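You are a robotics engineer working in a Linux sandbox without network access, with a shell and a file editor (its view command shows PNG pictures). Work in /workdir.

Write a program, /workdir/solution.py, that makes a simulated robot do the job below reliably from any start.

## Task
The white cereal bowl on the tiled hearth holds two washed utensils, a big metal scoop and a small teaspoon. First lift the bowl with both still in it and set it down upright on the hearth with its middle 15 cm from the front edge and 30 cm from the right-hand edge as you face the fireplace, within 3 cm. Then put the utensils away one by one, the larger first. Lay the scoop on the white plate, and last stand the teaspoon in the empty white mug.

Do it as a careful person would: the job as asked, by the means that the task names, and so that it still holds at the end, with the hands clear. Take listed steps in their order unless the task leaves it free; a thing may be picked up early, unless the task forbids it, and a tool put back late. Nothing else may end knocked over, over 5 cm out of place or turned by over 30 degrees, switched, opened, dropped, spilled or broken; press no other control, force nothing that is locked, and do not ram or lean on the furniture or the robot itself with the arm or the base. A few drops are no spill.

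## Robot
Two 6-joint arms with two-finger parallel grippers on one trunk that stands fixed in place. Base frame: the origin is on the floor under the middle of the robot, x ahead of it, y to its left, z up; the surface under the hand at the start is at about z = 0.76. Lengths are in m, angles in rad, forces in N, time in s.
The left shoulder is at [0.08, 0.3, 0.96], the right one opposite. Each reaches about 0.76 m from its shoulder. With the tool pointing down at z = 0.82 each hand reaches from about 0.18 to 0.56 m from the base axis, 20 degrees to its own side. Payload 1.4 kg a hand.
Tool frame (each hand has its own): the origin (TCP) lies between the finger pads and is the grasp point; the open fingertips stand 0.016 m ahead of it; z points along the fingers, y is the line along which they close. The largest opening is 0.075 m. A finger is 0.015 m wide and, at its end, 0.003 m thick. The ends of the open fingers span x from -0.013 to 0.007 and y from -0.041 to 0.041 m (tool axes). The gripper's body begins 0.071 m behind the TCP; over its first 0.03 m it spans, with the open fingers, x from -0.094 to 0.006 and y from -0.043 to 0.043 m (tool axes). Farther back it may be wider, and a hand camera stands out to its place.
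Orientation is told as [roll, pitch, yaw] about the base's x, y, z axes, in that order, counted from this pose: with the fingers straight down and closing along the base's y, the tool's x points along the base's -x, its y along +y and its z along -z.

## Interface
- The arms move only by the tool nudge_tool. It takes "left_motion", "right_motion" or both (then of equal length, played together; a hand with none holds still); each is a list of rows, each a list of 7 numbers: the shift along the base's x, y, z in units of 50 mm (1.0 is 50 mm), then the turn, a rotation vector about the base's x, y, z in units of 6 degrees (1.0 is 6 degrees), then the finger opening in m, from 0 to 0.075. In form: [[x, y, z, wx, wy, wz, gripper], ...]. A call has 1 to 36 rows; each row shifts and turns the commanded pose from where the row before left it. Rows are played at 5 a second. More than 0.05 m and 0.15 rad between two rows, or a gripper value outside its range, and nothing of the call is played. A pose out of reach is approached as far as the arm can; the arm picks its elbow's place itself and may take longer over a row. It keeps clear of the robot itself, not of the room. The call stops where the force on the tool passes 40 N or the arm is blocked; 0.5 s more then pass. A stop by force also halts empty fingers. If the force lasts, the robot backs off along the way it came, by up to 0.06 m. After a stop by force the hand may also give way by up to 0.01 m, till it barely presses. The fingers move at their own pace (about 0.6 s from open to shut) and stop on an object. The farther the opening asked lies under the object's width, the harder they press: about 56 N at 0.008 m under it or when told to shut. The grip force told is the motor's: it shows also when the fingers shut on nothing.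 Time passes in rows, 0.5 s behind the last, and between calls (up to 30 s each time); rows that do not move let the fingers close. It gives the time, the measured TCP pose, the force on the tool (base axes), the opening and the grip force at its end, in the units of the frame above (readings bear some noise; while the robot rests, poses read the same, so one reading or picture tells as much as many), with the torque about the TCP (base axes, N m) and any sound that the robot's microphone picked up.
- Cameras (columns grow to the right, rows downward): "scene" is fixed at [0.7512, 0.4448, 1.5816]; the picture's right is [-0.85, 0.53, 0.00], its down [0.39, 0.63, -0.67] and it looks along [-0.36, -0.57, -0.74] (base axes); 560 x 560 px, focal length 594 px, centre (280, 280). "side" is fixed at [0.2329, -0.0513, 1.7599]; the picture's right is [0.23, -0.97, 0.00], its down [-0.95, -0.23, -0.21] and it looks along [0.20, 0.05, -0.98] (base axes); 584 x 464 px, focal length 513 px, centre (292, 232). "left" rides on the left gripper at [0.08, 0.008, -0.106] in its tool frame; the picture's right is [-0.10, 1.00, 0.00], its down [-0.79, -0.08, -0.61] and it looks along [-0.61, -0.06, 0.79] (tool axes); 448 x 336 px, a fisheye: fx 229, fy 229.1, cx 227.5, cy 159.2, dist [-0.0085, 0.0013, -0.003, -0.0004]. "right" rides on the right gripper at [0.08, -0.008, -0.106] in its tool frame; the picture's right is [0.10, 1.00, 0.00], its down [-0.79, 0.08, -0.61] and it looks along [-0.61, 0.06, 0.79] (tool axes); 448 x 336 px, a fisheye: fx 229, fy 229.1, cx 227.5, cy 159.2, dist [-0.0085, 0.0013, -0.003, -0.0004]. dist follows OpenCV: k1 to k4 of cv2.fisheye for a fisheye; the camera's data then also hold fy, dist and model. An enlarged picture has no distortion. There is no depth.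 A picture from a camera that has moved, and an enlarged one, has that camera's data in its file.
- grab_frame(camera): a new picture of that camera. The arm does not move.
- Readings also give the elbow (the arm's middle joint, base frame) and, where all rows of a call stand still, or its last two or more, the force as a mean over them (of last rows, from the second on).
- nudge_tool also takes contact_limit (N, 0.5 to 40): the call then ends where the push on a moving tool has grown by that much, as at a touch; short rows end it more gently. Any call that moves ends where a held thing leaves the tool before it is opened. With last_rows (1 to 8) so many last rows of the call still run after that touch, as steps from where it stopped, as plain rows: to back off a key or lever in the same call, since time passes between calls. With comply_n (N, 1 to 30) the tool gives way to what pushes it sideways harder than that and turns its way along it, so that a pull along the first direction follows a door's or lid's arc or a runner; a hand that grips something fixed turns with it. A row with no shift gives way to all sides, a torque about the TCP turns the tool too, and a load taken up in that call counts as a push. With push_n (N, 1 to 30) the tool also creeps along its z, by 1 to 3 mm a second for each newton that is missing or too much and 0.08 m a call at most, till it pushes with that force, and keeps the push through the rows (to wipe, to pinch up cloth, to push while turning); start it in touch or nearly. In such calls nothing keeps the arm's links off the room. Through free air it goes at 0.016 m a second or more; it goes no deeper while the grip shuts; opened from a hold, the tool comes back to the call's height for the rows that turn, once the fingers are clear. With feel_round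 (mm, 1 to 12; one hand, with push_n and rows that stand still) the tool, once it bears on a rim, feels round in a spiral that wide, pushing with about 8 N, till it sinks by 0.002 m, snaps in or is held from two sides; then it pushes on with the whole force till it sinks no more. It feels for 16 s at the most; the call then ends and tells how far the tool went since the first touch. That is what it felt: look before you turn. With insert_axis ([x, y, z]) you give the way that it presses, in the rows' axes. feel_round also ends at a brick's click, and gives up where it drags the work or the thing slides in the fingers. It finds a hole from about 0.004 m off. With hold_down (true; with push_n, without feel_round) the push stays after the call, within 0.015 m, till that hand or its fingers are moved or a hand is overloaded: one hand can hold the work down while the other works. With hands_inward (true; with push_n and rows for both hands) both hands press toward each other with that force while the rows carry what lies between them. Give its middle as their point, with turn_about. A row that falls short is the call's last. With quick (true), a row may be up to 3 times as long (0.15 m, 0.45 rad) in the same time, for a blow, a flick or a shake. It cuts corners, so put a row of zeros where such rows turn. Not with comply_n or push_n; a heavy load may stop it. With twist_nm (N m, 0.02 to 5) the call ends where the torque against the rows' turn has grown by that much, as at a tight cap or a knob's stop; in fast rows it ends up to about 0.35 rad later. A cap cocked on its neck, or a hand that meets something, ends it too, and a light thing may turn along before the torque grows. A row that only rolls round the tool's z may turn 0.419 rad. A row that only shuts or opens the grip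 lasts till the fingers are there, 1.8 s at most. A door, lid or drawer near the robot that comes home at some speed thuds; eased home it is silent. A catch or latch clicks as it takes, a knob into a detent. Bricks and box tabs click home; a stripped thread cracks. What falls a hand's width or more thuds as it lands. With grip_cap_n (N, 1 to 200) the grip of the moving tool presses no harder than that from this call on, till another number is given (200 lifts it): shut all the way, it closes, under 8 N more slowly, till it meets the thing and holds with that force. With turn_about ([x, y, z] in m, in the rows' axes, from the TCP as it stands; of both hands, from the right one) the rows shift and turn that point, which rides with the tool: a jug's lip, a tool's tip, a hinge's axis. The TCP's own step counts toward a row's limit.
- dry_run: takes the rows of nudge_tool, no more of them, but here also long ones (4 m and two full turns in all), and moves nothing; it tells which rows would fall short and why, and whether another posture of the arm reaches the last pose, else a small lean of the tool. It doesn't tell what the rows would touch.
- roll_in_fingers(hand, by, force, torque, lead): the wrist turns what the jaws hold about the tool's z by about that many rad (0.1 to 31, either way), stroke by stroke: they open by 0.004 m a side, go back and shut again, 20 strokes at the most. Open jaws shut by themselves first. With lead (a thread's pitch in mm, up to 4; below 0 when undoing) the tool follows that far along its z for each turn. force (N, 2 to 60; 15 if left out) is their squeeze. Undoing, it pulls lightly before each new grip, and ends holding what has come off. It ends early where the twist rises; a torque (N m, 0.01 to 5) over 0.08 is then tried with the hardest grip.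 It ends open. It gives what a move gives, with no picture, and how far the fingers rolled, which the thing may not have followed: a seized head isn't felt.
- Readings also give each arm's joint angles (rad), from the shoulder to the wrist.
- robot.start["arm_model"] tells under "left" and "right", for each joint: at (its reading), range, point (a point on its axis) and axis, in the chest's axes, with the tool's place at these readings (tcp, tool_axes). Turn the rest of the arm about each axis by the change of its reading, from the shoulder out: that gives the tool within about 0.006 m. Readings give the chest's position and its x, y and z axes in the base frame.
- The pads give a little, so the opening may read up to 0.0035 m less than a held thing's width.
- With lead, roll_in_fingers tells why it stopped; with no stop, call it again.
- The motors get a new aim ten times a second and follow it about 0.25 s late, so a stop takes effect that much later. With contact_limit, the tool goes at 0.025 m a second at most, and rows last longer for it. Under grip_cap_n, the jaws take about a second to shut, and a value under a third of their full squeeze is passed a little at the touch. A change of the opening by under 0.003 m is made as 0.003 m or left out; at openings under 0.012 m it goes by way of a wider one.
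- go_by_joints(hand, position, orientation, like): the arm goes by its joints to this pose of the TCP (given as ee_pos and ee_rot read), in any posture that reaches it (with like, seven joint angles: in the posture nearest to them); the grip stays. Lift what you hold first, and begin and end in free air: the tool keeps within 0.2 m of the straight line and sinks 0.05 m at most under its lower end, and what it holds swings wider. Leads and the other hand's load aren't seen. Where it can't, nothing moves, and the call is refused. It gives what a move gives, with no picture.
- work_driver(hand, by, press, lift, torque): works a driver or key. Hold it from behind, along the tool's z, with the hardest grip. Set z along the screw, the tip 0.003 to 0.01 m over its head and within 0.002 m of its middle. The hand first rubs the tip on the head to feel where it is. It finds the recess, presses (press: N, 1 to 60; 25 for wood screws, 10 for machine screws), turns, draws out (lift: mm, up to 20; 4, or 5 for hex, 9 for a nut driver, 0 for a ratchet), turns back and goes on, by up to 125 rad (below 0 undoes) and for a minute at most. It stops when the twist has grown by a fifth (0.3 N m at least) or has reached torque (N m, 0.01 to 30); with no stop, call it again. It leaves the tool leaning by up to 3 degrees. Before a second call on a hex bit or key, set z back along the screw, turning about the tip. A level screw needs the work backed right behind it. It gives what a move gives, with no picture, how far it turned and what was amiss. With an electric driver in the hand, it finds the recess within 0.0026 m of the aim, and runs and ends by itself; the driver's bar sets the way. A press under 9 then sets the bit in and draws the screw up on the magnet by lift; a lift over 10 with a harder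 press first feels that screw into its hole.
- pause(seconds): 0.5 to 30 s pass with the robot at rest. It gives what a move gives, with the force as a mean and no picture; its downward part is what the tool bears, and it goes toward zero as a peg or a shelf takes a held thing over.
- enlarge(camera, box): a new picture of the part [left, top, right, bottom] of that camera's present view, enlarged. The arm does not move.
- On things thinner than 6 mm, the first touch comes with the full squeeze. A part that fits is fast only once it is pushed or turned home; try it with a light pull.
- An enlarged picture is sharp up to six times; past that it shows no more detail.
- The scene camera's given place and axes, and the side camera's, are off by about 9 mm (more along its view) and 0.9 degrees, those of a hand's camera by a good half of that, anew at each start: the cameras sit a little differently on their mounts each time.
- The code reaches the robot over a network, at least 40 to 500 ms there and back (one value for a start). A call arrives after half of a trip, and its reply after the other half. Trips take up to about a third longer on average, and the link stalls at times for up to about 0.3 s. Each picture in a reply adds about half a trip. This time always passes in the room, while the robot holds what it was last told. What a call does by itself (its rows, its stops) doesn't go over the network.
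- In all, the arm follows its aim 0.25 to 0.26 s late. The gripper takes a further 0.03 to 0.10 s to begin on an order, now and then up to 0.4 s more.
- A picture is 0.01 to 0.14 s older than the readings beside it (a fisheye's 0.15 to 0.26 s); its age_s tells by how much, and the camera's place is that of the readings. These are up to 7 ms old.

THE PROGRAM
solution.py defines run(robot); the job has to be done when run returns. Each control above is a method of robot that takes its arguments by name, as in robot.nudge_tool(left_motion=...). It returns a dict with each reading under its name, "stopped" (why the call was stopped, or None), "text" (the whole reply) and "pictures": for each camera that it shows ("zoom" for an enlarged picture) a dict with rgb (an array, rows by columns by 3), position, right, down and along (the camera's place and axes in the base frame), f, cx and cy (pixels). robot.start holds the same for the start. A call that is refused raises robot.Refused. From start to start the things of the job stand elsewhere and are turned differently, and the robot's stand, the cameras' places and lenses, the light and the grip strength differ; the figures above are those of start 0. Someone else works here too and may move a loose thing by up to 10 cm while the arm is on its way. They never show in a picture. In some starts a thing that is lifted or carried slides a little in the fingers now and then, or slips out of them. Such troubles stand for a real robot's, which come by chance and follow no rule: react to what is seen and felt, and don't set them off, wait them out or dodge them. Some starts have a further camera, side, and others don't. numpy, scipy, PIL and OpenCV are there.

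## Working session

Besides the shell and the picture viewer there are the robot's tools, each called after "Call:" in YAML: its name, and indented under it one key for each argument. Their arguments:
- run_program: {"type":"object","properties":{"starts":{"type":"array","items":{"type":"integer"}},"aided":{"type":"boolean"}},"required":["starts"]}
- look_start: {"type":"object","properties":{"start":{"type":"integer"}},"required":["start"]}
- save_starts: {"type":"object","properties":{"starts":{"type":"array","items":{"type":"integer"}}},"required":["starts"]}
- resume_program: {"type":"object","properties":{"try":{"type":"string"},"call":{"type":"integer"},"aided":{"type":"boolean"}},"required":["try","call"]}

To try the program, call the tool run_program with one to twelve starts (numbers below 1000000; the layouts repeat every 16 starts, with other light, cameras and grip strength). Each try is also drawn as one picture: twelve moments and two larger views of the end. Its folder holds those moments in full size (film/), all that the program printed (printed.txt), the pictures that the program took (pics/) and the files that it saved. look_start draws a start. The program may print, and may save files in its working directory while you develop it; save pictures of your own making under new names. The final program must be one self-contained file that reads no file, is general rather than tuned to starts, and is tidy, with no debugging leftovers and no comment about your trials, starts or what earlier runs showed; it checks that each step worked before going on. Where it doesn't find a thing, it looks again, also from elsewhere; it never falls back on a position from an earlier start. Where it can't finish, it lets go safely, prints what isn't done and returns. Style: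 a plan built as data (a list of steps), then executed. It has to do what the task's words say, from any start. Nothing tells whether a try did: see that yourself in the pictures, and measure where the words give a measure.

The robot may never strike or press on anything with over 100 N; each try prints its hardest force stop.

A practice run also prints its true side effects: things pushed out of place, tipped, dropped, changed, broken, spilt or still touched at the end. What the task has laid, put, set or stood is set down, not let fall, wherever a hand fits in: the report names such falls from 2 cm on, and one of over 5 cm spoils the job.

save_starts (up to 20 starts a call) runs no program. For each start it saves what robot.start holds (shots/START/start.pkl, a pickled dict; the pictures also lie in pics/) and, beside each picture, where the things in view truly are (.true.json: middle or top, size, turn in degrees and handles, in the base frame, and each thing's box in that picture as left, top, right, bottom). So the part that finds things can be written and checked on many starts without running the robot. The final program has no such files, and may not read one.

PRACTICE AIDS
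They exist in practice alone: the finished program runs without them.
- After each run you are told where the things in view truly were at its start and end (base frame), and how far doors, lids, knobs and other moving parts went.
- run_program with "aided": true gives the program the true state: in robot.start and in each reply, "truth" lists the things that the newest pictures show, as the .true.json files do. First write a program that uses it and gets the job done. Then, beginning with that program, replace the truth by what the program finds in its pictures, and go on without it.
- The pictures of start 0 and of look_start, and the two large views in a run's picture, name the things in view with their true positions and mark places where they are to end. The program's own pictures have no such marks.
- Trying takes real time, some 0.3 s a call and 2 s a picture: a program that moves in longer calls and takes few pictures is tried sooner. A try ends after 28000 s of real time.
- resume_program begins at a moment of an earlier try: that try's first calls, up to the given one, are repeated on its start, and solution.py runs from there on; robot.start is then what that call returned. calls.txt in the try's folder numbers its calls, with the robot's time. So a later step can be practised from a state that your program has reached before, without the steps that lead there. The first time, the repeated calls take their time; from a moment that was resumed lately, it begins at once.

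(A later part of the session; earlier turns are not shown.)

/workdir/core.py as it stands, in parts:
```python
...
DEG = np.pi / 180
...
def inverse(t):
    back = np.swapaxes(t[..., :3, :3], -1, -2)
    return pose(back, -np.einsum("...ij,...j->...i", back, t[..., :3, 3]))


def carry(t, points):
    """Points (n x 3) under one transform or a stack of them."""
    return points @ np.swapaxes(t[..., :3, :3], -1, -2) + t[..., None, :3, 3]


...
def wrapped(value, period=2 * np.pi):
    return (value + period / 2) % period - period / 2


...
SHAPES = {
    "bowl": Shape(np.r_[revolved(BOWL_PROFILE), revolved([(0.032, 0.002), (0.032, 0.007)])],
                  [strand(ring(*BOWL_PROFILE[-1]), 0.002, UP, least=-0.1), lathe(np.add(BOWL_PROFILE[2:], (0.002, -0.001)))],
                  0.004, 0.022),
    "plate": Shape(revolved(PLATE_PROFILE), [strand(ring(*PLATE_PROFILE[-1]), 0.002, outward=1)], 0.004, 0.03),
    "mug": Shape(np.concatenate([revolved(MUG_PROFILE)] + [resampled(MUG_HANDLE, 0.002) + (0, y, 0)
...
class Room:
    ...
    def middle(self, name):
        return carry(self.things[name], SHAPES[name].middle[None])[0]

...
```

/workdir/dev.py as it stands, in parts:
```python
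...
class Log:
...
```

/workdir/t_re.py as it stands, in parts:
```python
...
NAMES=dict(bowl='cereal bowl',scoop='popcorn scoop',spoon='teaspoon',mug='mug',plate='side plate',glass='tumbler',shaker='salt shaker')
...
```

```bash
cd /workdir && cat show.py dev.py t_re.py; sed -n '/> bring spoon/,$p' runs/035_start28/log.txt | grep -v "find_standing" | cut -c1-170 | head -70
```

```text
"""show.py RUN k k k ... : the views of these log entries, with the found outline drawn in"""
from dev import *; from core import *; import sys; from mont import mont
def draw(im,v,name,P,col=(0,255,0),k=1):
    sh=SHAPES[name]; p,w,l=sh.contour(carry(inverse(P),v.place[None]),1); X=carry(P,p[0]); dots(im,v,X[l[0]>0],col,k)
def crop(im,v,X,r,size=380):
    c=v.pixels(X); h=min(max(r*v.detail(X),20),260); k=size/2/h
    return cv2.warpAffine(im,np.array([[k,0,size/2-k*c[0]],[0,k,size/2-k*c[1]]]),(size,size),flags=cv2.INTER_CUBIC)
if __name__=='__main__':
    L=Log(sys.argv[1]); ims=[]
    for k in sys.argv[2:]:
        if k[0]=='v':
            v=L.view(int(k[1:])); im=bgr(v); im=cv2.resize(im,(int(im.shape[1]*380/im.shape[0]),380),interpolation=cv2.INTER_AREA); cv2.putText(im,f'{k} {v.camera}',(3,14),0,0.45,(0,255,255),1); ims.append(im); continue
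        e=L.log[int(k)]
        for i,v in zip(e['views'],L.views(e)):
            im=bgr(v); X=carry(e['at'],SHAPES[e['name']].middle[None])[0]
            if not v.shows(X): continue
            draw(im,v,e['name'],e['at'],k=0.6 if v.detail(X)<1500 else 1); im=crop(im,v,X,0.13)
            cv2.putText(im,f"#{k} {e['name']} v{i} {v.camera}",(3,14),0,0.45,(0,255,255),1); ims.append(im)
    mont(ims,'v/a.png',min(4,len(ims)) if ims[0].shape[1]<420 else 3)
import pickle, json, glob, numpy as np, cv2, os
def shot(s): return pickle.load(open(f'/workdir/shots/{s}/start.pkl','rb'))
def truth(s):
    T={}
    for f in glob.glob(f'/workdir/shots/{s}/pics/000_*.true.json'):
        for t in json.load(open(f))['things']: T[t['name']]=t
    return T
def hearth_true(T):
    t=T['hearth front strip']; a=np.radians(t['yaw']+90)
    u=np.array([np.cos(a),np.sin(a)]); v=np.array([-u[1],u[0]])
    o=np.array(t['top'][:2])-0.145*u-0.95*v
    return o,a
def loadpic(path):
    path=path[:-4] if path.endswith('.png') else path
    d=json.load(open(path+'.json'))
    for k in ('position','right','down','along','dist'):
        if k in d: d[k]=np.array(d[k])
    d['rgb']=cv2.imread(path+'.png')[...,::-1].copy()
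    return d
def proj(p,X):
    c=(X-p['position'])@np.array([p['right'],p['down'],p['along']]).T
    if 'dist' in p:
        r=np.hypot(c[...,0],c[...,1])+1e-12; th=np.arctan2(r,c[...,2]); k=p['dist']
        td=th*(1+k[0]*th**2+k[1]*th**4+k[2]*th**6+k[3]*th**8)
        return np.stack([p['cx']+p['f']*td*c[...,0]/r,p['cy']+p['fy']*td*c[...,1]/r],-1)
    z=np.maximum(c[...,2],1e-3)
    return np.stack([p['cx']+p['f']*c[...,0]/z,p['cy']+p['f']*c[...,1]/z],-1)

def true_tiles(s):
    import core as C
    o,a=hearth_true(truth(s)); H=C.pose(C.turn(a*C.UP),[o[0],o[1],0.76]); return H@C.pose(np.eye(3),[0.1125,0.1055,0])
def loc_fixed(pic,G):
    import core as C
    v=C.View(pic); g=C.guess_tiles(v,np.array([0.55,0,0.76]))
    P,n,I=C.fit_to_tiles(v,g,v.told,(0.02,0.03))
    rel=C.inverse(G)@g; a=np.round(np.arctan2(rel[1,0],rel[0,0])/(np.pi/2))*np.pi/2
    T=G@C.pose(C.turn(a*C.UP),np.round(rel[:3,3]/C.TILE)*C.TILE)
    v.pose=T@C.inverse(g)@P; return v
def loc_hand(pic,G):
    import core as C
    v=C.View(pic); piv=v.place+0.13*v.told[:3,2]
    c=[C.fit_to_tiles(v,G,p,(0.015,0.05)) for p in C.search_tiles(v,G,v.told,piv,8.4*C.DEG)]
    P,n,I=max(c,key=lambda x:x[1]*(np.linalg.norm(x[0][:3,3]-v.told[:3,3])<0.05)); v.pose=P; v.n=n; return v
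def zoom_of(z,v):
    import core as C
    w=C.View(z); w.pose=v.pose@C.inverse(v.told)@w.told; return w
def upright(v,X,half,size=600):
    """virtual upright camera aimed at X"""
    import core as C
    z=C.unit(X-v.place); x=C.unit(np.cross(z,C.UP)); y=np.cross(z,x)
    f=size/2*np.linalg.norm(X-v.place)/half
    pic=dict(rgb=np.zeros((size,size,3)),right=x,down=y,along=z,position=v.place,f=f,cx=size/2,cy=size/2)
    w=C.View(pic); g=np.stack(np.meshgrid(np.arange(size),np.arange(size)),-1).astype(float)
    px=v.pixels(w.place+w.rays(g)); pic['rgb']=C.lookup(v.rgb,px)*v.inside(px,0)[...,None]
    return C.View(pic)
def bgr(v,g=0.7): return np.clip(255*(v.rgb[...,::-1]/255.)**g,0,255).astype(np.uint8).copy()
def dots(im,v,X,col=(0,255,0),r=1):
    for p in v.pixels(np.asarray(X).reshape(-1,3)):
        if np.all(np.abs(p)<5000): cv2.circle(im,(int(round(p[0]*8)),int(round(p[1]*8))),int(r*8),col,-1,cv2.LINE_AA,3)
def ticks(im,step=50):
    for x in range(0,im.shape[1],step):
        for y in range(0,im.shape[0],step):
            cv2.drawMarker(im,(x,y),(255,255,0),0,5,1)
            if x==0: cv2.putText(im,str(y),(3,y+4),0,0.35,(255,255,0),1)
            if y==0: cv2.putText(im,str(x),(x-8,12),0,0.35,(255,255,0),1)
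def revive(d):
    import core as C
    pic=dict(rgb=d['rgb'],right=d['pose'][:3,0],down=d['pose'][:3,1],along=d['pose'][:3,2],position=d['pose'][:3,3],f=d['focal'][0],fy=d['focal'][1],cx=d['centre'][0]+0.5,cy=d['centre'][1]+0.5)
    if d['fisheye'] is not None: pic.update(model='fisheye',dist=d['fisheye'])
    v=C.View(pic); v.hidden=d['hidden'].astype(np.float32); v.camera=d['camera']; v.placed=d.get('placed'); return v
def runlog(name):
    return pickle.load(open(glob.glob(f'/workdir/runs/{name}*/log.pkl')[0],'rb'))
class Log:
    def __init__(s,name):
        s.dir=f'/workdir/runs/{name}'; d=pickle.load(open(s.dir+'/log.pkl','rb')); s.log=d['log']; s.raw=d['views']; s.cache={}
    def view(s,i):
        if i not in s.cache:
            d=dict(s.raw[i]); d['rgb']=cv2.imdecode(d['rgb'],1); h,w=d['rgb'].shape[:2]; d['hidden']=np.unpackbits(d['hidden'])[:h*w].reshape(h,w); s.cache[i]=revive(d); s.cache[i].tiles=next(e['tiles'] for e in s.log if e['tag']=='hearth')
        return s.cache[i]
    def views(s,e): return [s.view(i) for i in (s.log[e] if isinstance(e,int) else e)['views']]
"""t_re.py RUN [fn] [name]: redo the logged sightings with the present code"""
from dev import *; import core; from core import *; import sys,time
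NAMES=dict(bowl='cereal bowl',scoop='popcorn scoop',spoon='teaspoon',mug='mug',plate='side plate',glass='tumbler',shaker='salt shaker')
def err(name,at,e):
    W=e['W']; t=e['truth'].get(NAMES[name])
    if W is None or t is None: return ''
    c=carry(W,np.array([t['centre']]))[0]; m=carry(at,SHAPES[name].middle[None])[0]
    yaw=wrapped(np.arctan2(at[1,0],at[0,0])-np.arctan2(W[1,0],W[0,0])-t['yaw']*DEG)/DEG
    return '(%.0f %.0f %.0f)'%tuple((m-c)*1000)+(f' yaw{yaw:.0f} up{at[2,2]:.2f}' if name in ('scoop','spoon') else '')
def redo(L,e,nosid=False):
    fn=getattr(core,e['tag']); vs=[v for v in L.views(e) if not(nosid and v.camera=='side')]
    return fn(*(() if e['tag']=='find_in_mug' else (e['name'],)),vs,e['things'],*e['args'])
if __name__=='__main__':
    fn,name=sys.argv[1:3]
    for run in sys.argv[3:]:
        run,_,ks=run.partition(':'); L=Log(run)
        for k,e in enumerate(L.log):
            if e['tag'].startswith('find_') and fn in e['tag'] and name in e['name'] and (not ks or str(k) in ks.split(',')):
                t=time.time(); r=redo(L,e); 
                print(run,k,e['tag'][5:],e['name'],'was %.2f %.2f %.2f'%e['result'],err(e['name'],e['at'],e),'| now %.2f %.2f %.2f'%(r.score,r.seen,r.agrees),err(e['name'],r.at,e),f'{time.time()-t:.1f}s',flush=True)
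[116 t=369]  > bring spoon right [ 0.304 -0.148  0.884]
[116 t=369]   > look_round spoon right .
[117 t=369]    hand view [45] right placed doubt0.2 [-0.374  0.445  0.012  0.073 -0.067  0.256]
[119 t=369]    #143 find_held spoon v[46, 45] sc0.18 seen0.54 ag0.64 2nd0.02 (0.413 -0.307 0.870 hd-15 dip-2 up0.90) ERR(18 1 17) yaw9 
[119 t=369]   < look_round [] 3s
[119 t=369]   route right [ 0.303 -0.144  0.989] cost0.29 top0.992 
[120 t=381]   play 35 tool [ 0.302 -0.145  0.988] F [-0.5  0.1  0.2] w0.0059
[120 t=381]   > look_round spoon right .
[121 t=381]    hand view [48] right placed doubt0.4 [-0.741  0.839 -1.157 -0.08  -0.127  0.114]
[123 t=381]    #149 find_held spoon v[49, 48] sc0.09 seen0.42 ag0.67 2nd0.02 (0.294 -0.122 0.950 hd106 dip60 up-0.43) ERR(-10 5 -12) yaw22 
[123 t=381]    > peer [ 0.294 -0.122  0.95 ] 0
[123 t=381]     route left [ 0.279 -0.059  1.115] cost0.00 top1.115 
[125 t=394]     hand view [51] left placed doubt0.9 [ 0.715  0.926 -1.125 -0.006 -0.201  0.08 ]
[125 t=394]     > park left
[125 t=394]      route left [0.28 0.55 0.98] cost0.00 top1.112 
[126 t=402]    #157 find_held spoon v[49, 48, 51] sc0.23 seen0.82 ag0.52 2nd0.18 (0.301 -0.120 0.950 hd85 dip59 up-0.51) ERR(-5 6 -12) yaw11 
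[126 t=402]   < look_round [] 8s
[126 t=402]   route right [ 0.307 -0.163  0.985] cost0.03 top0.992 
[127 t=409]   play 8 tool [ 0.304 -0.163  0.984] F [-2.5  1.4  0. ] w0.0016
[127 t=409]   > look_round spoon right .
[128 t=409]    hand view [52] right placed doubt0.3 [ 0.559 -0.425  0.436  0.019 -0.02  -0.025]
[130 t=409]    #164 find_held spoon v[53, 52] sc0.08 seen0.45 ag0.45 2nd0.00 (0.301 -0.147 0.945 hd91 dip73 up-0.27) ERR(-7 5 -11) yaw27 
[130 t=409]    > peer [ 0.301 -0.147  0.945] 0
[130 t=409]     route left [ 0.294 -0.046  1.092] cost0.00 top1.091 
[132 t=422]     hand view [55] left placed doubt0.4 [ 0.284  0.667  0.61  -0.074 -0.172  0.194]
[132 t=422]     > park left
[132 t=422]      route left [0.28 0.55 0.98] cost0.00 top1.087 
[133 t=430]    #172 find_held spoon v[53, 52, 55] sc0.09 seen0.81 ag0.43 2nd0.08 (0.299 -0.152 0.950 hd83 dip77 up0.06) ERR(-11 1 -6) yaw19 
[133 t=430]    > peer [ 0.301 -0.147  0.945] 1
[133 t=430]     route left [ 0.244 -0.063  1.092] cost0.03 top1.092 
[135 t=442]     hand view [56] left placed doubt0.4 [ 0.531 -0.594  0.708  0.044  0.347 -0.125]
[135 t=442]     > park left
[135 t=442]      route left [0.28 0.55 0.98] cost0.07 top1.088 
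[136 t=449]    #181 find_held spoon v[53, 52, 55, 56] sc0.17 seen1.29 ag0.40 2nd0.14 (0.305 -0.154 0.953 hd64 dip77 up0.09) ERR(-5 -1 -3) yaw0 3s
[136 t=449]    > peer [ 0.301 -0.147  0.945] 2
[136 t=449]     route left [ 0.281 -0.049  1.092] cost0.00 top1.092 
[138 t=461]     hand view [57] left placed doubt0.3 [-0.43  -0.056 -0.683  0.264 -0.296  0.019]
[138 t=461]     > park left
[138 t=461]      route left [0.28 0.55 0.98] cost0.00 top1.093 
[139 t=467]    #190 find_held spoon v[53, 52, 55, 56, 57] sc0.18 seen1.64 ag0.37 2nd0.17 (0.307 -0.152 0.954 hd69 dip76 up-0.09) ERR(-3 1 -2) yaw5 5s
[139 t=467]   < look_round ['spoon'] 25s
[139 t=467]  ! TROUBLE in bring the teaspoon is not to be seen
[139 t=467]  > unburden spoon right [ 0.373 -0.294  0.83 ]
[139 t=467]   > bring spoon right
[139 t=467]    > look_round spoon right False
[140 t=467]     hand view [58] right placed doubt0.3 [ 2.476 -0.677  0.589 -0.323  0.047  0.205]
[142 t=467]     #198 find_held spoon v[59, 58] sc0.06 seen0.47 ag0.51 2nd0.00 (0.302 -0.152 0.948 hd87 dip77 up-0.03) ERR(-8 0 -8) yaw23 
[143 t=467]     #199 find_lying spoon v[59, 58, 60] sc0.46 seen0.72 ag0.91 2nd0.30 (0.293 -0.198 0.786 hd66 dip-23 up0.68) ERR(-17 -46 -170) yaw2 10s
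[143 t=467]     #200 find_in_mug spoon v[59, 58, 60] sc0.18 seen0.95 ag0.42 2nd0.18 (0.276 -0.126 0.827 hd34 dip59 up0.26) ERR(-34 27 -129) yaw-30 
[143 t=467]    ! TROUBLE in look_round the teaspoon is out of the fingers
[143 t=467]   ! TROUBLE in bring the teaspoon is out of the fingers
[143 t=467]   > let_go spoon right
[144 t=494]    SOUND ['heard: thud']
[144 t=494]    fingers 0.03 w0.0300
[145 t=497]  > park right
[145 t=497]   route right [ 0.28 -0.55  0.98] cost0.00 top1.038 
[146 t=501] ! TROUBLE in run_errand the teaspoon is not to be seen
[146 t=501] > take_stock
[148 t=501]  #208 find_lying scoop v[62] sc0.35 seen0.72 ag0.80 2nd0.00 (0.524 0.140 0.791 hd-41 dip-4 up0.97) ERR(-1 1 1) yaw0 
[149 t=501]  #209 find_lying spoon v[63] sc0.24 seen0.36 ag0.91 2nd0.00 (0.293 -0.197 0.787 hd65 dip-24 up0.69) ERR(-2 -35 -43) yaw24 4s
[149 t=501]  #210 find_in_mug spoon v[63] sc0.21 seen0.43 ag0.87 2nd0.00 (0.298 -0.163 0.831 hd39 dip60 up0.24) ERR(2 -1 1) yaw-2 
[149 t=501]  > search spoon []
[149 t=501]   > peer [ 0.293 -0.198  0.786] 0
[149 t=501]    route right [ 0.286 -0.18   0.963] cost0.00 top0.979 
[151 t=512]    hand view [64] right placed doubt0.2 [-0.226  0.487  0.646  0.128  0.07  -0.557]
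[151 t=512]    > park right
[151 t=512]     route right [ 0.28 -0.55  0.98] cost0.00 top0.980 
[153 t=516]   #213 find_lying spoon v[64, 65] sc0.27 seen0.87 ag0.57 2nd0.21 (0.299 -0.187 0.793 hd69 dip-20 up0.73) ERR(3 -25 -37) yaw28 7s
[153 t=516]   #214 find_in_mug spoon v[64, 65] sc0.29 seen0.94 ag0.53 2nd0.18 (0.294 -0.164 0.830 hd43 dip59 up0.51) ERR(-2 -2 -0) yaw2 
[154 t=516]   #215 find_lying spoon v[64, 66] sc0.28 seen0.85 ag0.59 2nd0.21 (0.299 -0.186 0.794 hd69 dip-21 up0.71) ERR(3 -24 -36) yaw28 24s
```

```bash
cd /workdir && python show.py 035_start28 143 149 157 190 199
```

```text
(no output)
```

View /workdir/v/a.png

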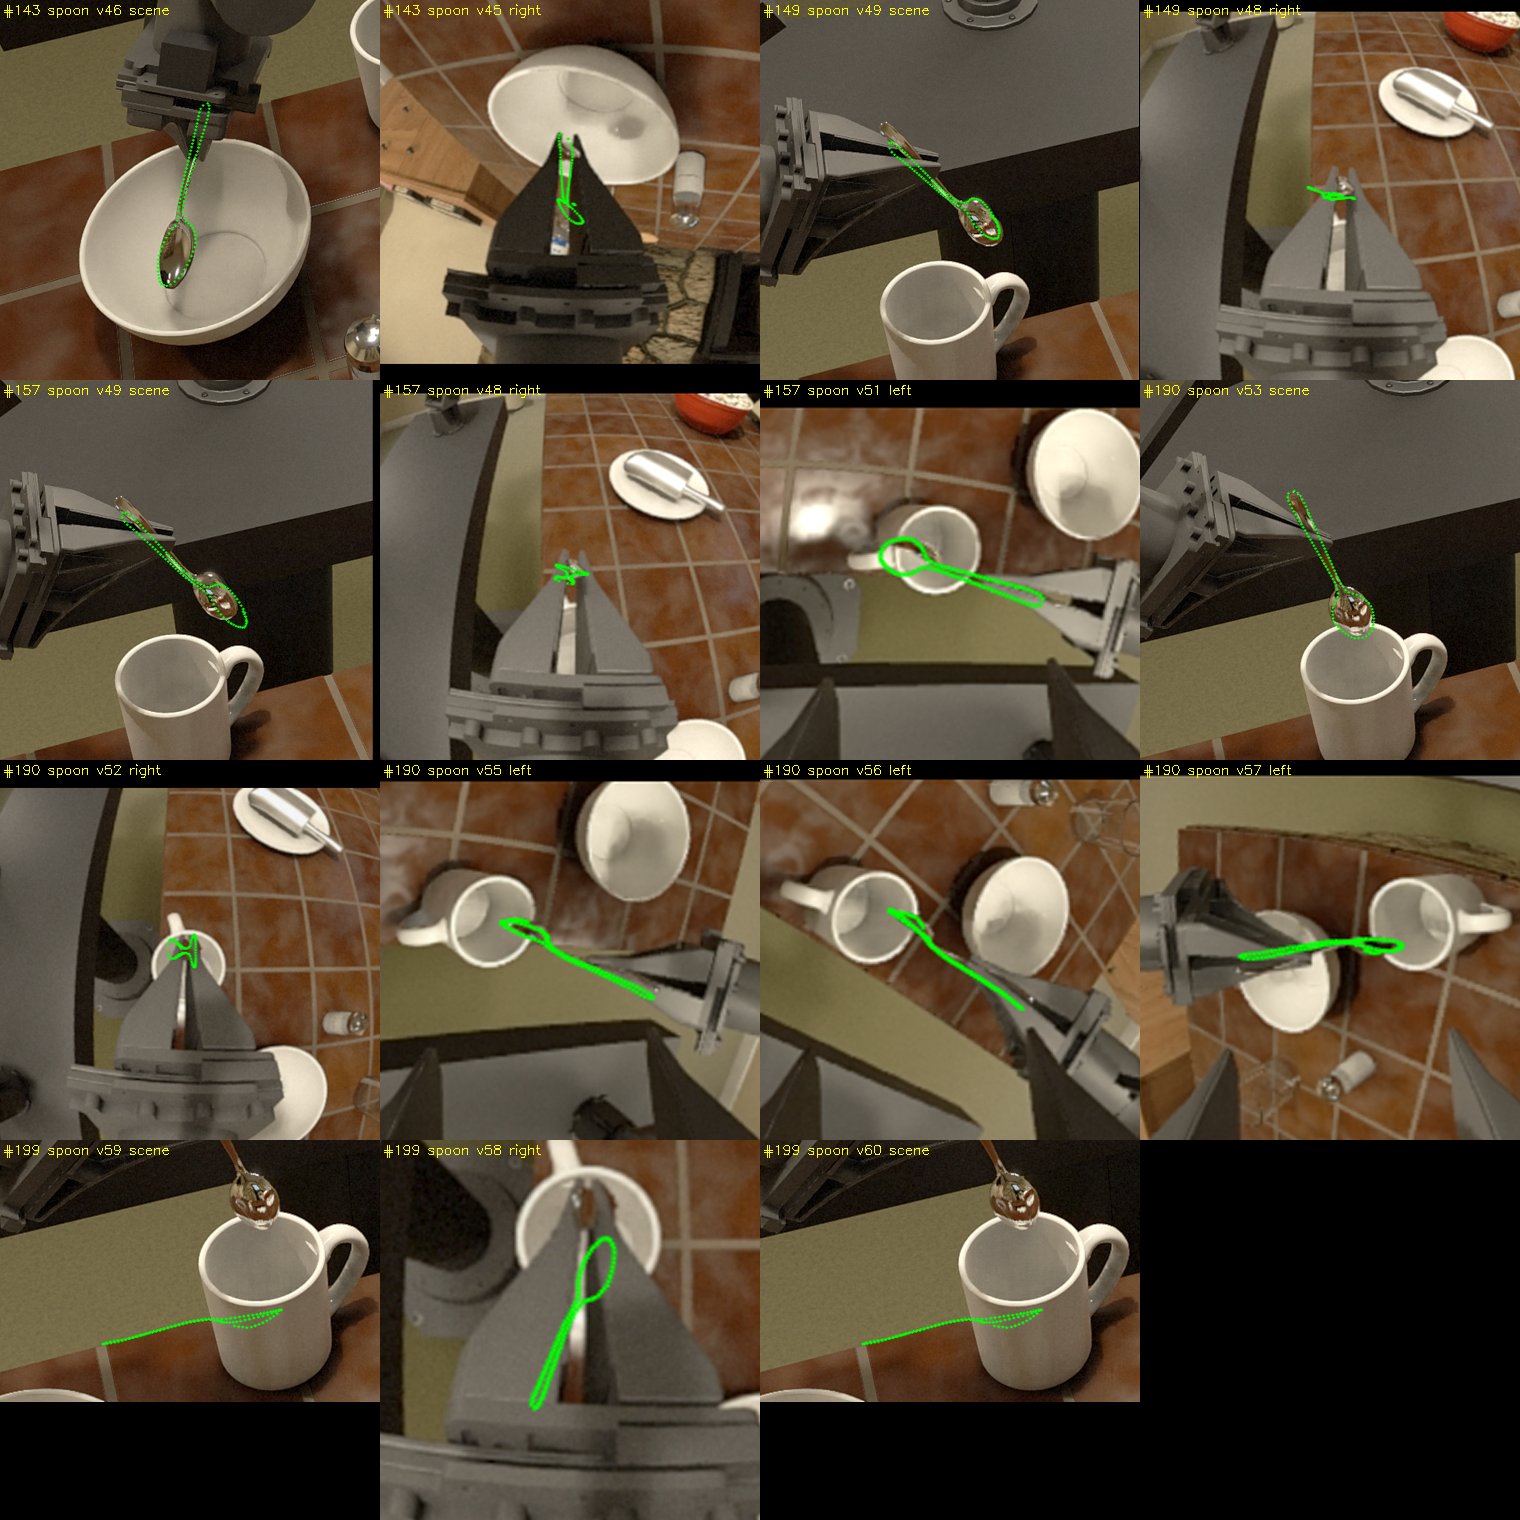

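```bash
cd /workdir && cat > t_held.py <<'EOF'
from dev import *; import core; from core import *; import sys,time,glob
from t_re import NAMES
def er(name,at,e):
    W=e['W']; t=e['truth'].get(NAMES[name])
    if W is None or t is None: return np.full(4,np.nan)
    c=carry(W,np.array([t['centre']]))[0]; m=carry(at,SHAPES[name].middle[None])[0]
    yaw=wrapped(np.arctan2(at[1,0],at[0,0])-np.arctan2(W[1,0],W[0,0])-t['yaw']*DEG)/DEG
    return np.r_[(m-c)*1000,yaw]
if __name__=='__main__':
  name=sys.argv[1]
  for d in sorted(glob.glob('runs/0*/log.pkl')):
    run=d.split('/')[1]
    if int(run[:3])<int(sys.argv[2]): continue
    L=Log(run)
    for k,e in enumerate(L.log):
        if e['tag']=='find_held' and e['name']==name and e['W'] is not None:
            tool,held=e['args']; rel=inverse(tool)@e['at']
            t=e['truth'][NAMES[name]]; c=carry(inverse(tool)@e['W'],np.array([t['centre']]))[0]
            x=er(name,e['at'],e)
            print(run,k,len(e['views']),'sc%.2f ag%.2f 2nd%.2f'%(e['result'][0],e['result'][2],e.get('second',-1)),'err %4.1f yaw%4.0f'%(np.linalg.norm(x[:3]),x[3]),'| out %5.2f y0 %5.1f'%(rel[1,0],1000*(rel[1,3]-rel[1,0]*(rel[:3,3]@rel[:3,0]))),'true mid in tool',np.round(c*1000), 'pinch',np.round(1000*inverse(rel)[:3,3]))
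EOF
python t_held.py spoon 24; python - <<'EOF'
import sys; sys.path.insert(0,'/workdir')
from dev import *
L=Log('035_start28'); print(L.log[190]['truth']['teaspoon'])
EOF
```

```text
027_start1 131 3 sc0.50 ag0.87 2nd0.24 err  2.8 yaw   0 | out -0.01 y0  -0.0 true mid in tool [ 40.  -1. -10.] pinch [-43.  -0.  -0.]
027_start1 141 3 sc0.27 ag0.60 2nd0.14 err  1.7 yaw  -5 | out  0.02 y0  -1.2 true mid in tool [41. -1. -9.] pinch [-40.  -1.  -2.]
027_start11 126 3 sc0.45 ag0.72 2nd0.27 err  5.0 yaw   1 | out -0.00 y0  -1.1 true mid in tool [38. -0. -9.] pinch [-42.  -1.  -0.]
027_start11 135 3 sc0.33 ag0.67 2nd0.20 err  6.2 yaw   0 | out -0.02 y0   0.9 true mid in tool [ 41.  -6. -10.] pinch [-44.   1.  -2.]
027_start3 166 3 sc0.53 ag0.69 2nd0.36 err  3.5 yaw  -4 | out  0.08 y0   2.0 true mid in tool [-40.   5.  38.] pinch [-51.  15.   4.]
027_start3 174 3 sc0.57 ag0.70 2nd0.36 err  3.4 yaw  -4 | out  0.08 y0   1.9 true mid in tool [-41.   5.  38.] pinch [-52.  13.   4.]
027_start3 206 3 sc0.62 ag0.86 2nd0.37 err  3.5 yaw  -1 | out -0.00 y0   0.3 true mid in tool [-24.   2.  39.] pinch [-40.   0.  14.]
027_start3 215 3 sc0.51 ag0.72 2nd0.32 err  3.8 yaw   0 | out  0.01 y0  -0.9 true mid in tool [-23.   1.  38.] pinch [-39.   1.  14.]
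027_start3 253 3 sc0.57 ag0.73 2nd0.34 err  3.5 yaw   0 | out -0.03 y0  -0.0 true mid in tool [-41.   1.  42.] pinch [-54.   1.  16.]
027_start3 262 3 sc0.28 ag0.61 2nd0.17 err  6.0 yaw  20 | out -0.05 y0   0.3 true mid in tool [-40.  -3.  41.] pinch [-56.   1.  18.]
027_start6 127 3 sc0.56 ag0.73 2nd0.33 err  2.6 yaw  -1 | out -0.02 y0   1.1 true mid in tool [-42.   2.  23.] pinch [-46.  -1.  -1.]
027_start6 137 3 sc0.29 ag0.58 2nd0.10 err  3.2 yaw  40 | out -0.04 y0   0.4 true mid in tool [-40.  -3.  24.] pinch [-44.  -0.  -0.]
027_start9 127 3 sc0.42 ag0.81 2nd0.20 err  4.3 yaw   5 | out -0.03 y0   1.0 true mid in tool [41. -2. -9.] pinch [-45.  -2.   1.]
027_start9 136 3 sc0.24 ag0.62 2nd0.16 err  6.5 yaw  28 | out -0.04 y0   2.1 true mid in tool [40. -4. -7.] pinch [-45.  -2.   2.]
027_start9 145 3 sc0.23 ag0.59 2nd0.16 err  5.2 yaw  30 | out -0.05 y0   1.7 true mid in tool [41. -3. -7.] pinch [-46.  -3.   0.]
031_start13 124 3 sc0.19 ag0.72 2nd0.06 err  3.5 yaw  -0 | out  0.00 y0   0.3 true mid in tool [-38.   2.  24.] pinch [-43.  -0.   4.]
031_start13 132 3 sc0.23 ag0.70 2nd0.08 err  2.5 yaw -59 | out  0.00 y0  -0.3 true mid in tool [-37.   2.  25.] pinch [-45.   1.   1.]
031_start17 128 3 sc0.29 ag0.86 2nd0.07 err  3.2 yaw   1 | out  0.01 y0  -0.4 true mid in tool [35. -3. -3.] pinch [-36.   0.   4.]
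031_start17 137 3 sc0.19 ag0.60 2nd0.17 err  2.7 yaw   7 | out -0.01 y0   0.4 true mid in tool [36. -2. -2.] pinch [-34.   1.  -2.]
031_start2 124 3 sc0.37 ag0.81 2nd0.09 err  4.4 yaw  -1 | out -0.00 y0  -0.0 true mid in tool [-42.   3.  24.] pinch [-46.   0.   0.]
031_start2 132 3 sc0.22 ag0.68 2nd0.04 err  2.8 yaw -80 | out  0.03 y0  -0.8 true mid in tool [-41.   3.  23.] pinch [-49.   1.  -1.]
031_start2 141 4 sc0.30 ag0.55 2nd0.12 err  5.9 yaw -84 | out  0.02 y0  -1.5 true mid in tool [-41.   3.  22.] pinch [-51.   1.  -2.]
031_start5 126 3 sc0.32 ag0.78 2nd0.08 err  2.3 yaw   0 | out -0.01 y0   0.7 true mid in tool [-47.   2.  15.] pinch [-49.  -1.  -0.]
031_start5 136 3 sc0.20 ag0.69 2nd0.07 err  3.9 yaw  -5 | out  0.01 y0  -0.6 true mid in tool [-46.  -4.  17.] pinch [-50.   1.  -3.]
031_start5 144 3 sc0.21 ag0.67 2nd0.07 err  3.9 yaw -13 | out  0.02 y0  -1.2 true mid in tool [-46.  -4.  17.] pinch [-51.   1.  -3.]
031_start5 152 3 sc0.21 ag0.68 2nd0.07 err  4.1 yaw -15 | out  0.02 y0  -1.3 true mid in tool [-46.  -4.  17.] pinch [-51.   1.  -3.]
031_start5 160 3 sc0.21 ag0.66 2nd0.07 err  4.4 yaw -12 | out  0.02 y0  -0.9 true mid in tool [-46.  -4.  17.] pinch [-51.   1.  -4.]
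031_start7 122 3 sc0.52 ag0.81 2nd0.30 err  4.6 yaw   1 | out -0.03 y0   3.1 true mid in tool [-41.   3.  21.] pinch [-45.  -1.   8.]
031_start7 131 3 sc0.17 ag0.51 2nd0.11 err  8.5 yaw  83 | out -0.05 y0   3.6 true mid in tool [-41.  -4.  22.] pinch [-49.   4.   6.]
031_start9 128 3 sc0.40 ag0.84 2nd0.11 err  3.4 yaw   1 | out -0.03 y0   0.5 true mid in tool [-40.   2.  21.] pinch [-46.  -0.   0.]
031_start9 137 3 sc0.07 ag0.51 2nd0.03 err 11.2 yaw-119 | out  0.18 y0   3.5 true mid in tool [-40.   1.  21.] pinch [-47.  -3.   2.]
031_start9 147 4 sc0.16 ag0.63 2nd0.06 err  2.6 yaw 173 | out -0.03 y0   0.3 true mid in tool [-40.   1.  22.] pinch [-45.  -0.   0.]
031_start9 156 5 sc0.24 ag0.59 2nd0.14 err  2.7 yaw 172 | out -0.03 y0   0.5 true mid in tool [-39.   2.  23.] pinch [-45.  -1.   0.]
033_start17 215 3 sc0.19 ag0.79 2nd0.01 err 11.5 yaw   1 | out  0.00 y0  -1.3 true mid in tool [53. -0.  6.] pinch [-56.  -1.   2.]
033_start17 224 3 sc0.24 ag0.67 2nd0.17 err  3.1 yaw   3 | out -0.01 y0   0.2 true mid in tool [55. -3.  7.] pinch [-55.   0.   0.]
034_start16 153 2 sc0.26 ag0.76 2nd0.10 err  4.2 yaw  -2 | out  0.03 y0  -0.7 true mid in tool [49.  1. 15.] pinch [-53.  -2.   5.]
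034_start16 162 2 sc0.23 ag0.59 2nd0.13 err  3.7 yaw -58 | out -0.02 y0  -0.6 true mid in tool [48. -2. 22.] pinch [-54.  -1.   6.]
034_start21 122 2 sc0.26 ag0.81 2nd0.16 err  7.2 yaw   5 | out -0.02 y0   0.7 true mid in tool [ 41.  -1. -12.] pinch [-47.  -1.   1.]
034_start21 130 2 sc0.27 ag0.71 2nd0.16 err  0.6 yaw  30 | out -0.07 y0   3.4 true mid in tool [43.  0. -8.] pinch [-44.  -1.   3.]
034_start23 216 2 sc0.27 ag0.71 2nd0.08 err  6.2 yaw   0 | out  0.00 y0  -0.4 true mid in tool [-54.   1.  20.] pinch [-53.  -0.   4.]
034_start23 226 2 sc0.18 ag0.66 2nd0.05 err  4.6 yaw  40 | out -0.00 y0  -1.0 true mid in tool [-50.  -3.  23.] pinch [-54.  -1.   1.]
034_start23 234 2 sc0.18 ag0.66 2nd0.05 err  4.6 yaw  40 | out -0.00 y0  -1.0 true mid in tool [-50.  -3.  23.] pinch [-54.  -1.   1.]
034_start23 242 2 sc0.18 ag0.66 2nd0.05 err  4.6 yaw  40 | out -0.00 y0  -1.0 true mid in tool [-50.  -3.  23.] pinch [-54.  -1.   1.]
034_start23 250 2 sc0.18 ag0.66 2nd0.05 err  4.6 yaw  40 | out -0.00 y0  -1.0 true mid in tool [-50.  -3.  23.] pinch [-54.  -1.   1.]
034_start27 113 2 sc0.32 ag0.78 2nd0.22 err  9.7 yaw  -3 | out -0.01 y0   1.5 true mid in tool [ 40.   2. -12.] pinch [-49.  -1.  -1.]
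034_start27 122 2 sc0.22 ag0.68 2nd0.18 err  2.6 yaw -13 | out -0.00 y0  -0.2 true mid in tool [ 40.  -1. -13.] pinch [-45.  -3.   0.]
034_start28 112 2 sc0.22 ag0.85 2nd0.00 err 13.2 yaw   1 | out -0.01 y0   0.4 true mid in tool [34. -1. -8.] pinch [-32.  -0.   5.]
034_start28 118 2 sc0.21 ag0.59 2nd0.14 err  3.2 yaw   7 | out -0.04 y0  -0.9 true mid in tool [37. -3. -7.] pinch [-38.  -2.  -3.]
034_start30 129 2 sc0.12 ag0.89 2nd0.00 err 20.7 yaw   5 | out -0.03 y0   0.7 true mid in tool [ 39.  -2. -19.] pinch [-42.   4.   1.]
034_start30 138 2 sc0.17 ag0.59 2nd0.13 err  3.6 yaw  15 | out -0.05 y0   1.6 true mid in tool [ 40.  -4. -20.] pinch [-43.   7.   2.]
034_start30 147 2 sc0.22 ag0.59 2nd0.12 err  3.8 yaw  15 | out -0.05 y0   1.8 true mid in tool [ 40.  -4. -20.] pinch [-43.   7.   3.]
034_start30 240 2 sc0.07 ag0.36 2nd0.09 err 106.4 yaw -48 | out  0.03 y0   1.6 true mid in tool [113.  47.  86.] pinch [-42.  15.   0.]
034_start30 248 2 sc0.07 ag0.36 2nd0.09 err 106.4 yaw -48 | out  0.03 y0   1.6 true mid in tool [113.  47.  86.] pinch [-42.  15.   0.]
034_start30 256 2 sc0.07 ag0.36 2nd0.09 err 106.4 yaw -48 | out  0.03 y0   1.6 true mid in tool [113.  47.  86.] pinch [-42.  15.   0.]
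034_start30 264 2 sc0.07 ag0.36 2nd0.09 err 106.4 yaw -48 | out  0.03 y0   1.6 true mid in tool [113.  47.  86.] pinch [-42.  15.   0.]
034_start30 273 2 sc0.08 ag0.48 2nd0.13 err 92.6 yaw -57 | out  0.05 y0   0.6 true mid in tool [112.  47.  86.] pinch [-58.  12. -12.]
034_start30 282 2 sc0.08 ag0.48 2nd0.13 err 92.6 yaw -57 | out  0.05 y0   0.6 true mid in tool [112.  47.  86.] pinch [-58.  12. -12.]
034_start30 291 2 sc0.08 ag0.48 2nd0.13 err 92.6 yaw -57 | out  0.05 y0   0.6 true mid in tool [112.  47.  86.] pinch [-58.  12. -12.]
034_start30 300 2 sc0.08 ag0.48 2nd0.13 err 92.6 yaw -57 | out  0.05 y0   0.6 true mid in tool [112.  47.  86.] pinch [-58.  12. -12.]
034_start31 111 2 sc0.36 ag0.71 2nd0.25 err  4.5 yaw   4 | out  0.10 y0   2.3 true mid in tool [29.  2. -5.] pinch [-29.  -9.  -4.]
034_start31 118 2 sc0.42 ag0.72 2nd0.27 err  4.0 yaw   3 | out  0.10 y0   2.0 true mid in tool [29.  2. -5.] pinch [-30.  -8.  -4.]
034_start31 186 2 sc0.31 ag0.79 2nd0.13 err  2.0 yaw  -1 | out  0.00 y0   0.4 true mid in tool [-45.   2.  21.] pinch [-47.   4.  12.]
034_start31 194 2 sc0.25 ag0.71 2nd0.11 err  4.3 yaw  16 | out  0.01 y0   1.2 true mid in tool [-46.  -3.  23.] pinch [-49.   7.  13.]
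034_start35 177 2 sc0.22 ag0.77 2nd0.02 err  6.3 yaw   4 | out -0.04 y0  -2.8 true mid in tool [-34.   1.  39.] pinch [-52.  -8.   3.]
034_start35 185 2 sc0.14 ag0.51 2nd0.02 err  3.3 yaw  84 | out -0.04 y0  -1.5 true mid in tool [-33.  -3.  41.] pinch [-50.  -9.   2.]
034_start35 193 2 sc0.14 ag0.52 2nd0.02 err  3.1 yaw  80 | out -0.05 y0  -1.6 true mid in tool [-33.  -3.  41.] pinch [-50.  -9.   3.]
034_start35 201 2 sc0.15 ag0.52 2nd0.02 err  3.1 yaw  81 | out -0.05 y0  -1.6 true mid in tool [-33.  -3.  41.] pinch [-50.  -9.   3.]
034_start35 209 2 sc0.15 ag0.52 2nd0.02 err  3.0 yaw  80 | out -0.05 y0  -1.5 true mid in tool [-33.  -3.  41.] pinch [-50.  -9.   3.]
035_start12 131 2 sc0.54 ag0.85 2nd0.33 err  2.9 yaw  -0 | out -0.00 y0   0.1 true mid in tool [34.  1. -1.] pinch [-35.   0.   1.]
035_start12 139 2 sc0.29 ag0.62 2nd0.20 err  4.4 yaw  10 | out  0.02 y0  -0.5 true mid in tool [35. -3.  0.] pinch [-35.  -1.   2.]
035_start14 115 2 sc0.37 ag0.82 2nd0.20 err  6.9 yaw  -4 | out  0.02 y0   1.1 true mid in tool [ 41.  -1. -14.] pinch [-47.   0.  -1.]
035_start14 121 2 sc0.25 ag0.70 2nd0.13 err  3.3 yaw -15 | out -0.01 y0   0.9 true mid in tool [ 42.   2. -11.] pinch [-46.  -3.  -1.]
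035_start23 138 2 sc0.26 ag0.80 2nd0.06 err  3.2 yaw   1 | out -0.00 y0  -0.1 true mid in tool [-42.   2.  26.] pinch [-47.   0.   1.]
035_start23 148 2 sc0.19 ag0.68 2nd0.05 err  5.0 yaw  94 | out  0.00 y0   1.5 true mid in tool [-41.  -3.  26.] pinch [-49.   0.   4.]
035_start23 155 2 sc0.20 ag0.68 2nd0.05 err  5.0 yaw 124 | out  0.00 y0   1.5 true mid in tool [-41.  -3.  26.] pinch [-49.   0.   4.]
035_start23 162 2 sc0.20 ag0.68 2nd0.05 err  5.0 yaw 128 | out  0.00 y0   1.5 true mid in tool [-41.  -3.  26.] pinch [-49.   0.   4.]
035_start23 169 2 sc0.20 ag0.68 2nd0.05 err  5.0 yaw 128 | out  0.00 y0   1.5 true mid in tool [-41.  -3.  26.] pinch [-49.   0.   4.]
035_start28 143 2 sc0.18 ag0.64 2nd0.02 err 24.7 yaw   9 | out  0.10 y0   1.5 true mid in tool [-18.   3.  26.] pinch [-45.  -2.   0.]
035_start28 149 2 sc0.09 ag0.67 2nd0.02 err 16.2 yaw  22 | out -0.11 y0  -1.4 true mid in tool [-15.   3.  26.] pinch [-44.   2.   1.]
035_start28 157 3 sc0.23 ag0.52 2nd0.18 err 14.5 yaw  11 | out  0.07 y0  -2.9 true mid in tool [-15.   5.  27.] pinch [-45.   3.   0.]
035_start28 164 2 sc0.08 ag0.45 2nd0.00 err 13.7 yaw  27 | out  0.06 y0  -4.1 true mid in tool [-13.   5.  28.] pinch [-42.   5.   2.]
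035_start28 172 3 sc0.09 ag0.43 2nd0.08 err 12.4 yaw  19 | out  0.10 y0  -7.2 true mid in tool [-14.   7.  27.] pinch [-36.  -5.   6.]
035_start28 181 4 sc0.17 ag0.40 2nd0.14 err  5.7 yaw   0 | out  0.17 y0  -3.2 true mid in tool [-14.   7.  27.] pinch [-33.  -1.  -4.]
035_start28 190 5 sc0.18 ag0.37 2nd0.17 err  3.4 yaw   5 | out  0.15 y0  -0.8 true mid in tool [-14.   7.  27.] pinch [-33.   4.  -0.]
035_start28 198 2 sc0.06 ag0.51 2nd0.00 err 10.7 yaw  23 | out  0.08 y0  -5.7 true mid in tool [-13.   4.  28.] pinch [-38.   4.  -5.]
035_start30 134 2 sc0.31 ag0.81 2nd0.02 err  2.9 yaw   2 | out  0.01 y0  -0.7 true mid in tool [-41.   2.  22.] pinch [-47.   2.  -2.]
035_start30 142 2 sc0.09 ag0.56 2nd0.04 err  1.3 yaw  24 | out -0.03 y0   1.8 true mid in tool [-41.   2.  22.] pinch [-47.  -0.  -4.]
035_start30 152 3 sc0.21 ag0.58 2nd0.12 err  1.9 yaw  15 | out -0.05 y0   3.3 true mid in tool [-41.   3.  22.] pinch [-47.  -0.  -7.]
035_start31 119 2 sc0.43 ag0.79 2nd0.23 err  4.2 yaw   5 | out  0.05 y0   2.0 true mid in tool [31.  0. -9.] pinch [-35.   3.   2.]
035_start31 127 2 sc0.21 ag0.54 2nd0.06 err  5.6 yaw  25 | out  0.01 y0   2.6 true mid in tool [ 35.  -1. -10.] pinch [-33.   5.   2.]
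035_start31 135 3 sc0.24 ag0.59 2nd0.07 err  6.3 yaw  14 | out  0.06 y0   4.2 true mid in tool [ 35.   0. -10.] pinch [-37.   4.   4.]
035_start31 142 4 sc0.35 ag0.55 2nd0.14 err  8.4 yaw  18 | out  0.04 y0   6.3 true mid in tool [ 34.   0. -11.] pinch [-38.   3.   6.]
{'name': 'teaspoon', 'centre': [0.295, -0.142, 0.956], 'size': [0.14, 0.029, 0.014], 'yaw': 63.0, 'tilt': 95, 'foot_top_z': [0.885, 1.028], 'handles': [[0.294, -0.146, 0.975]]}
```

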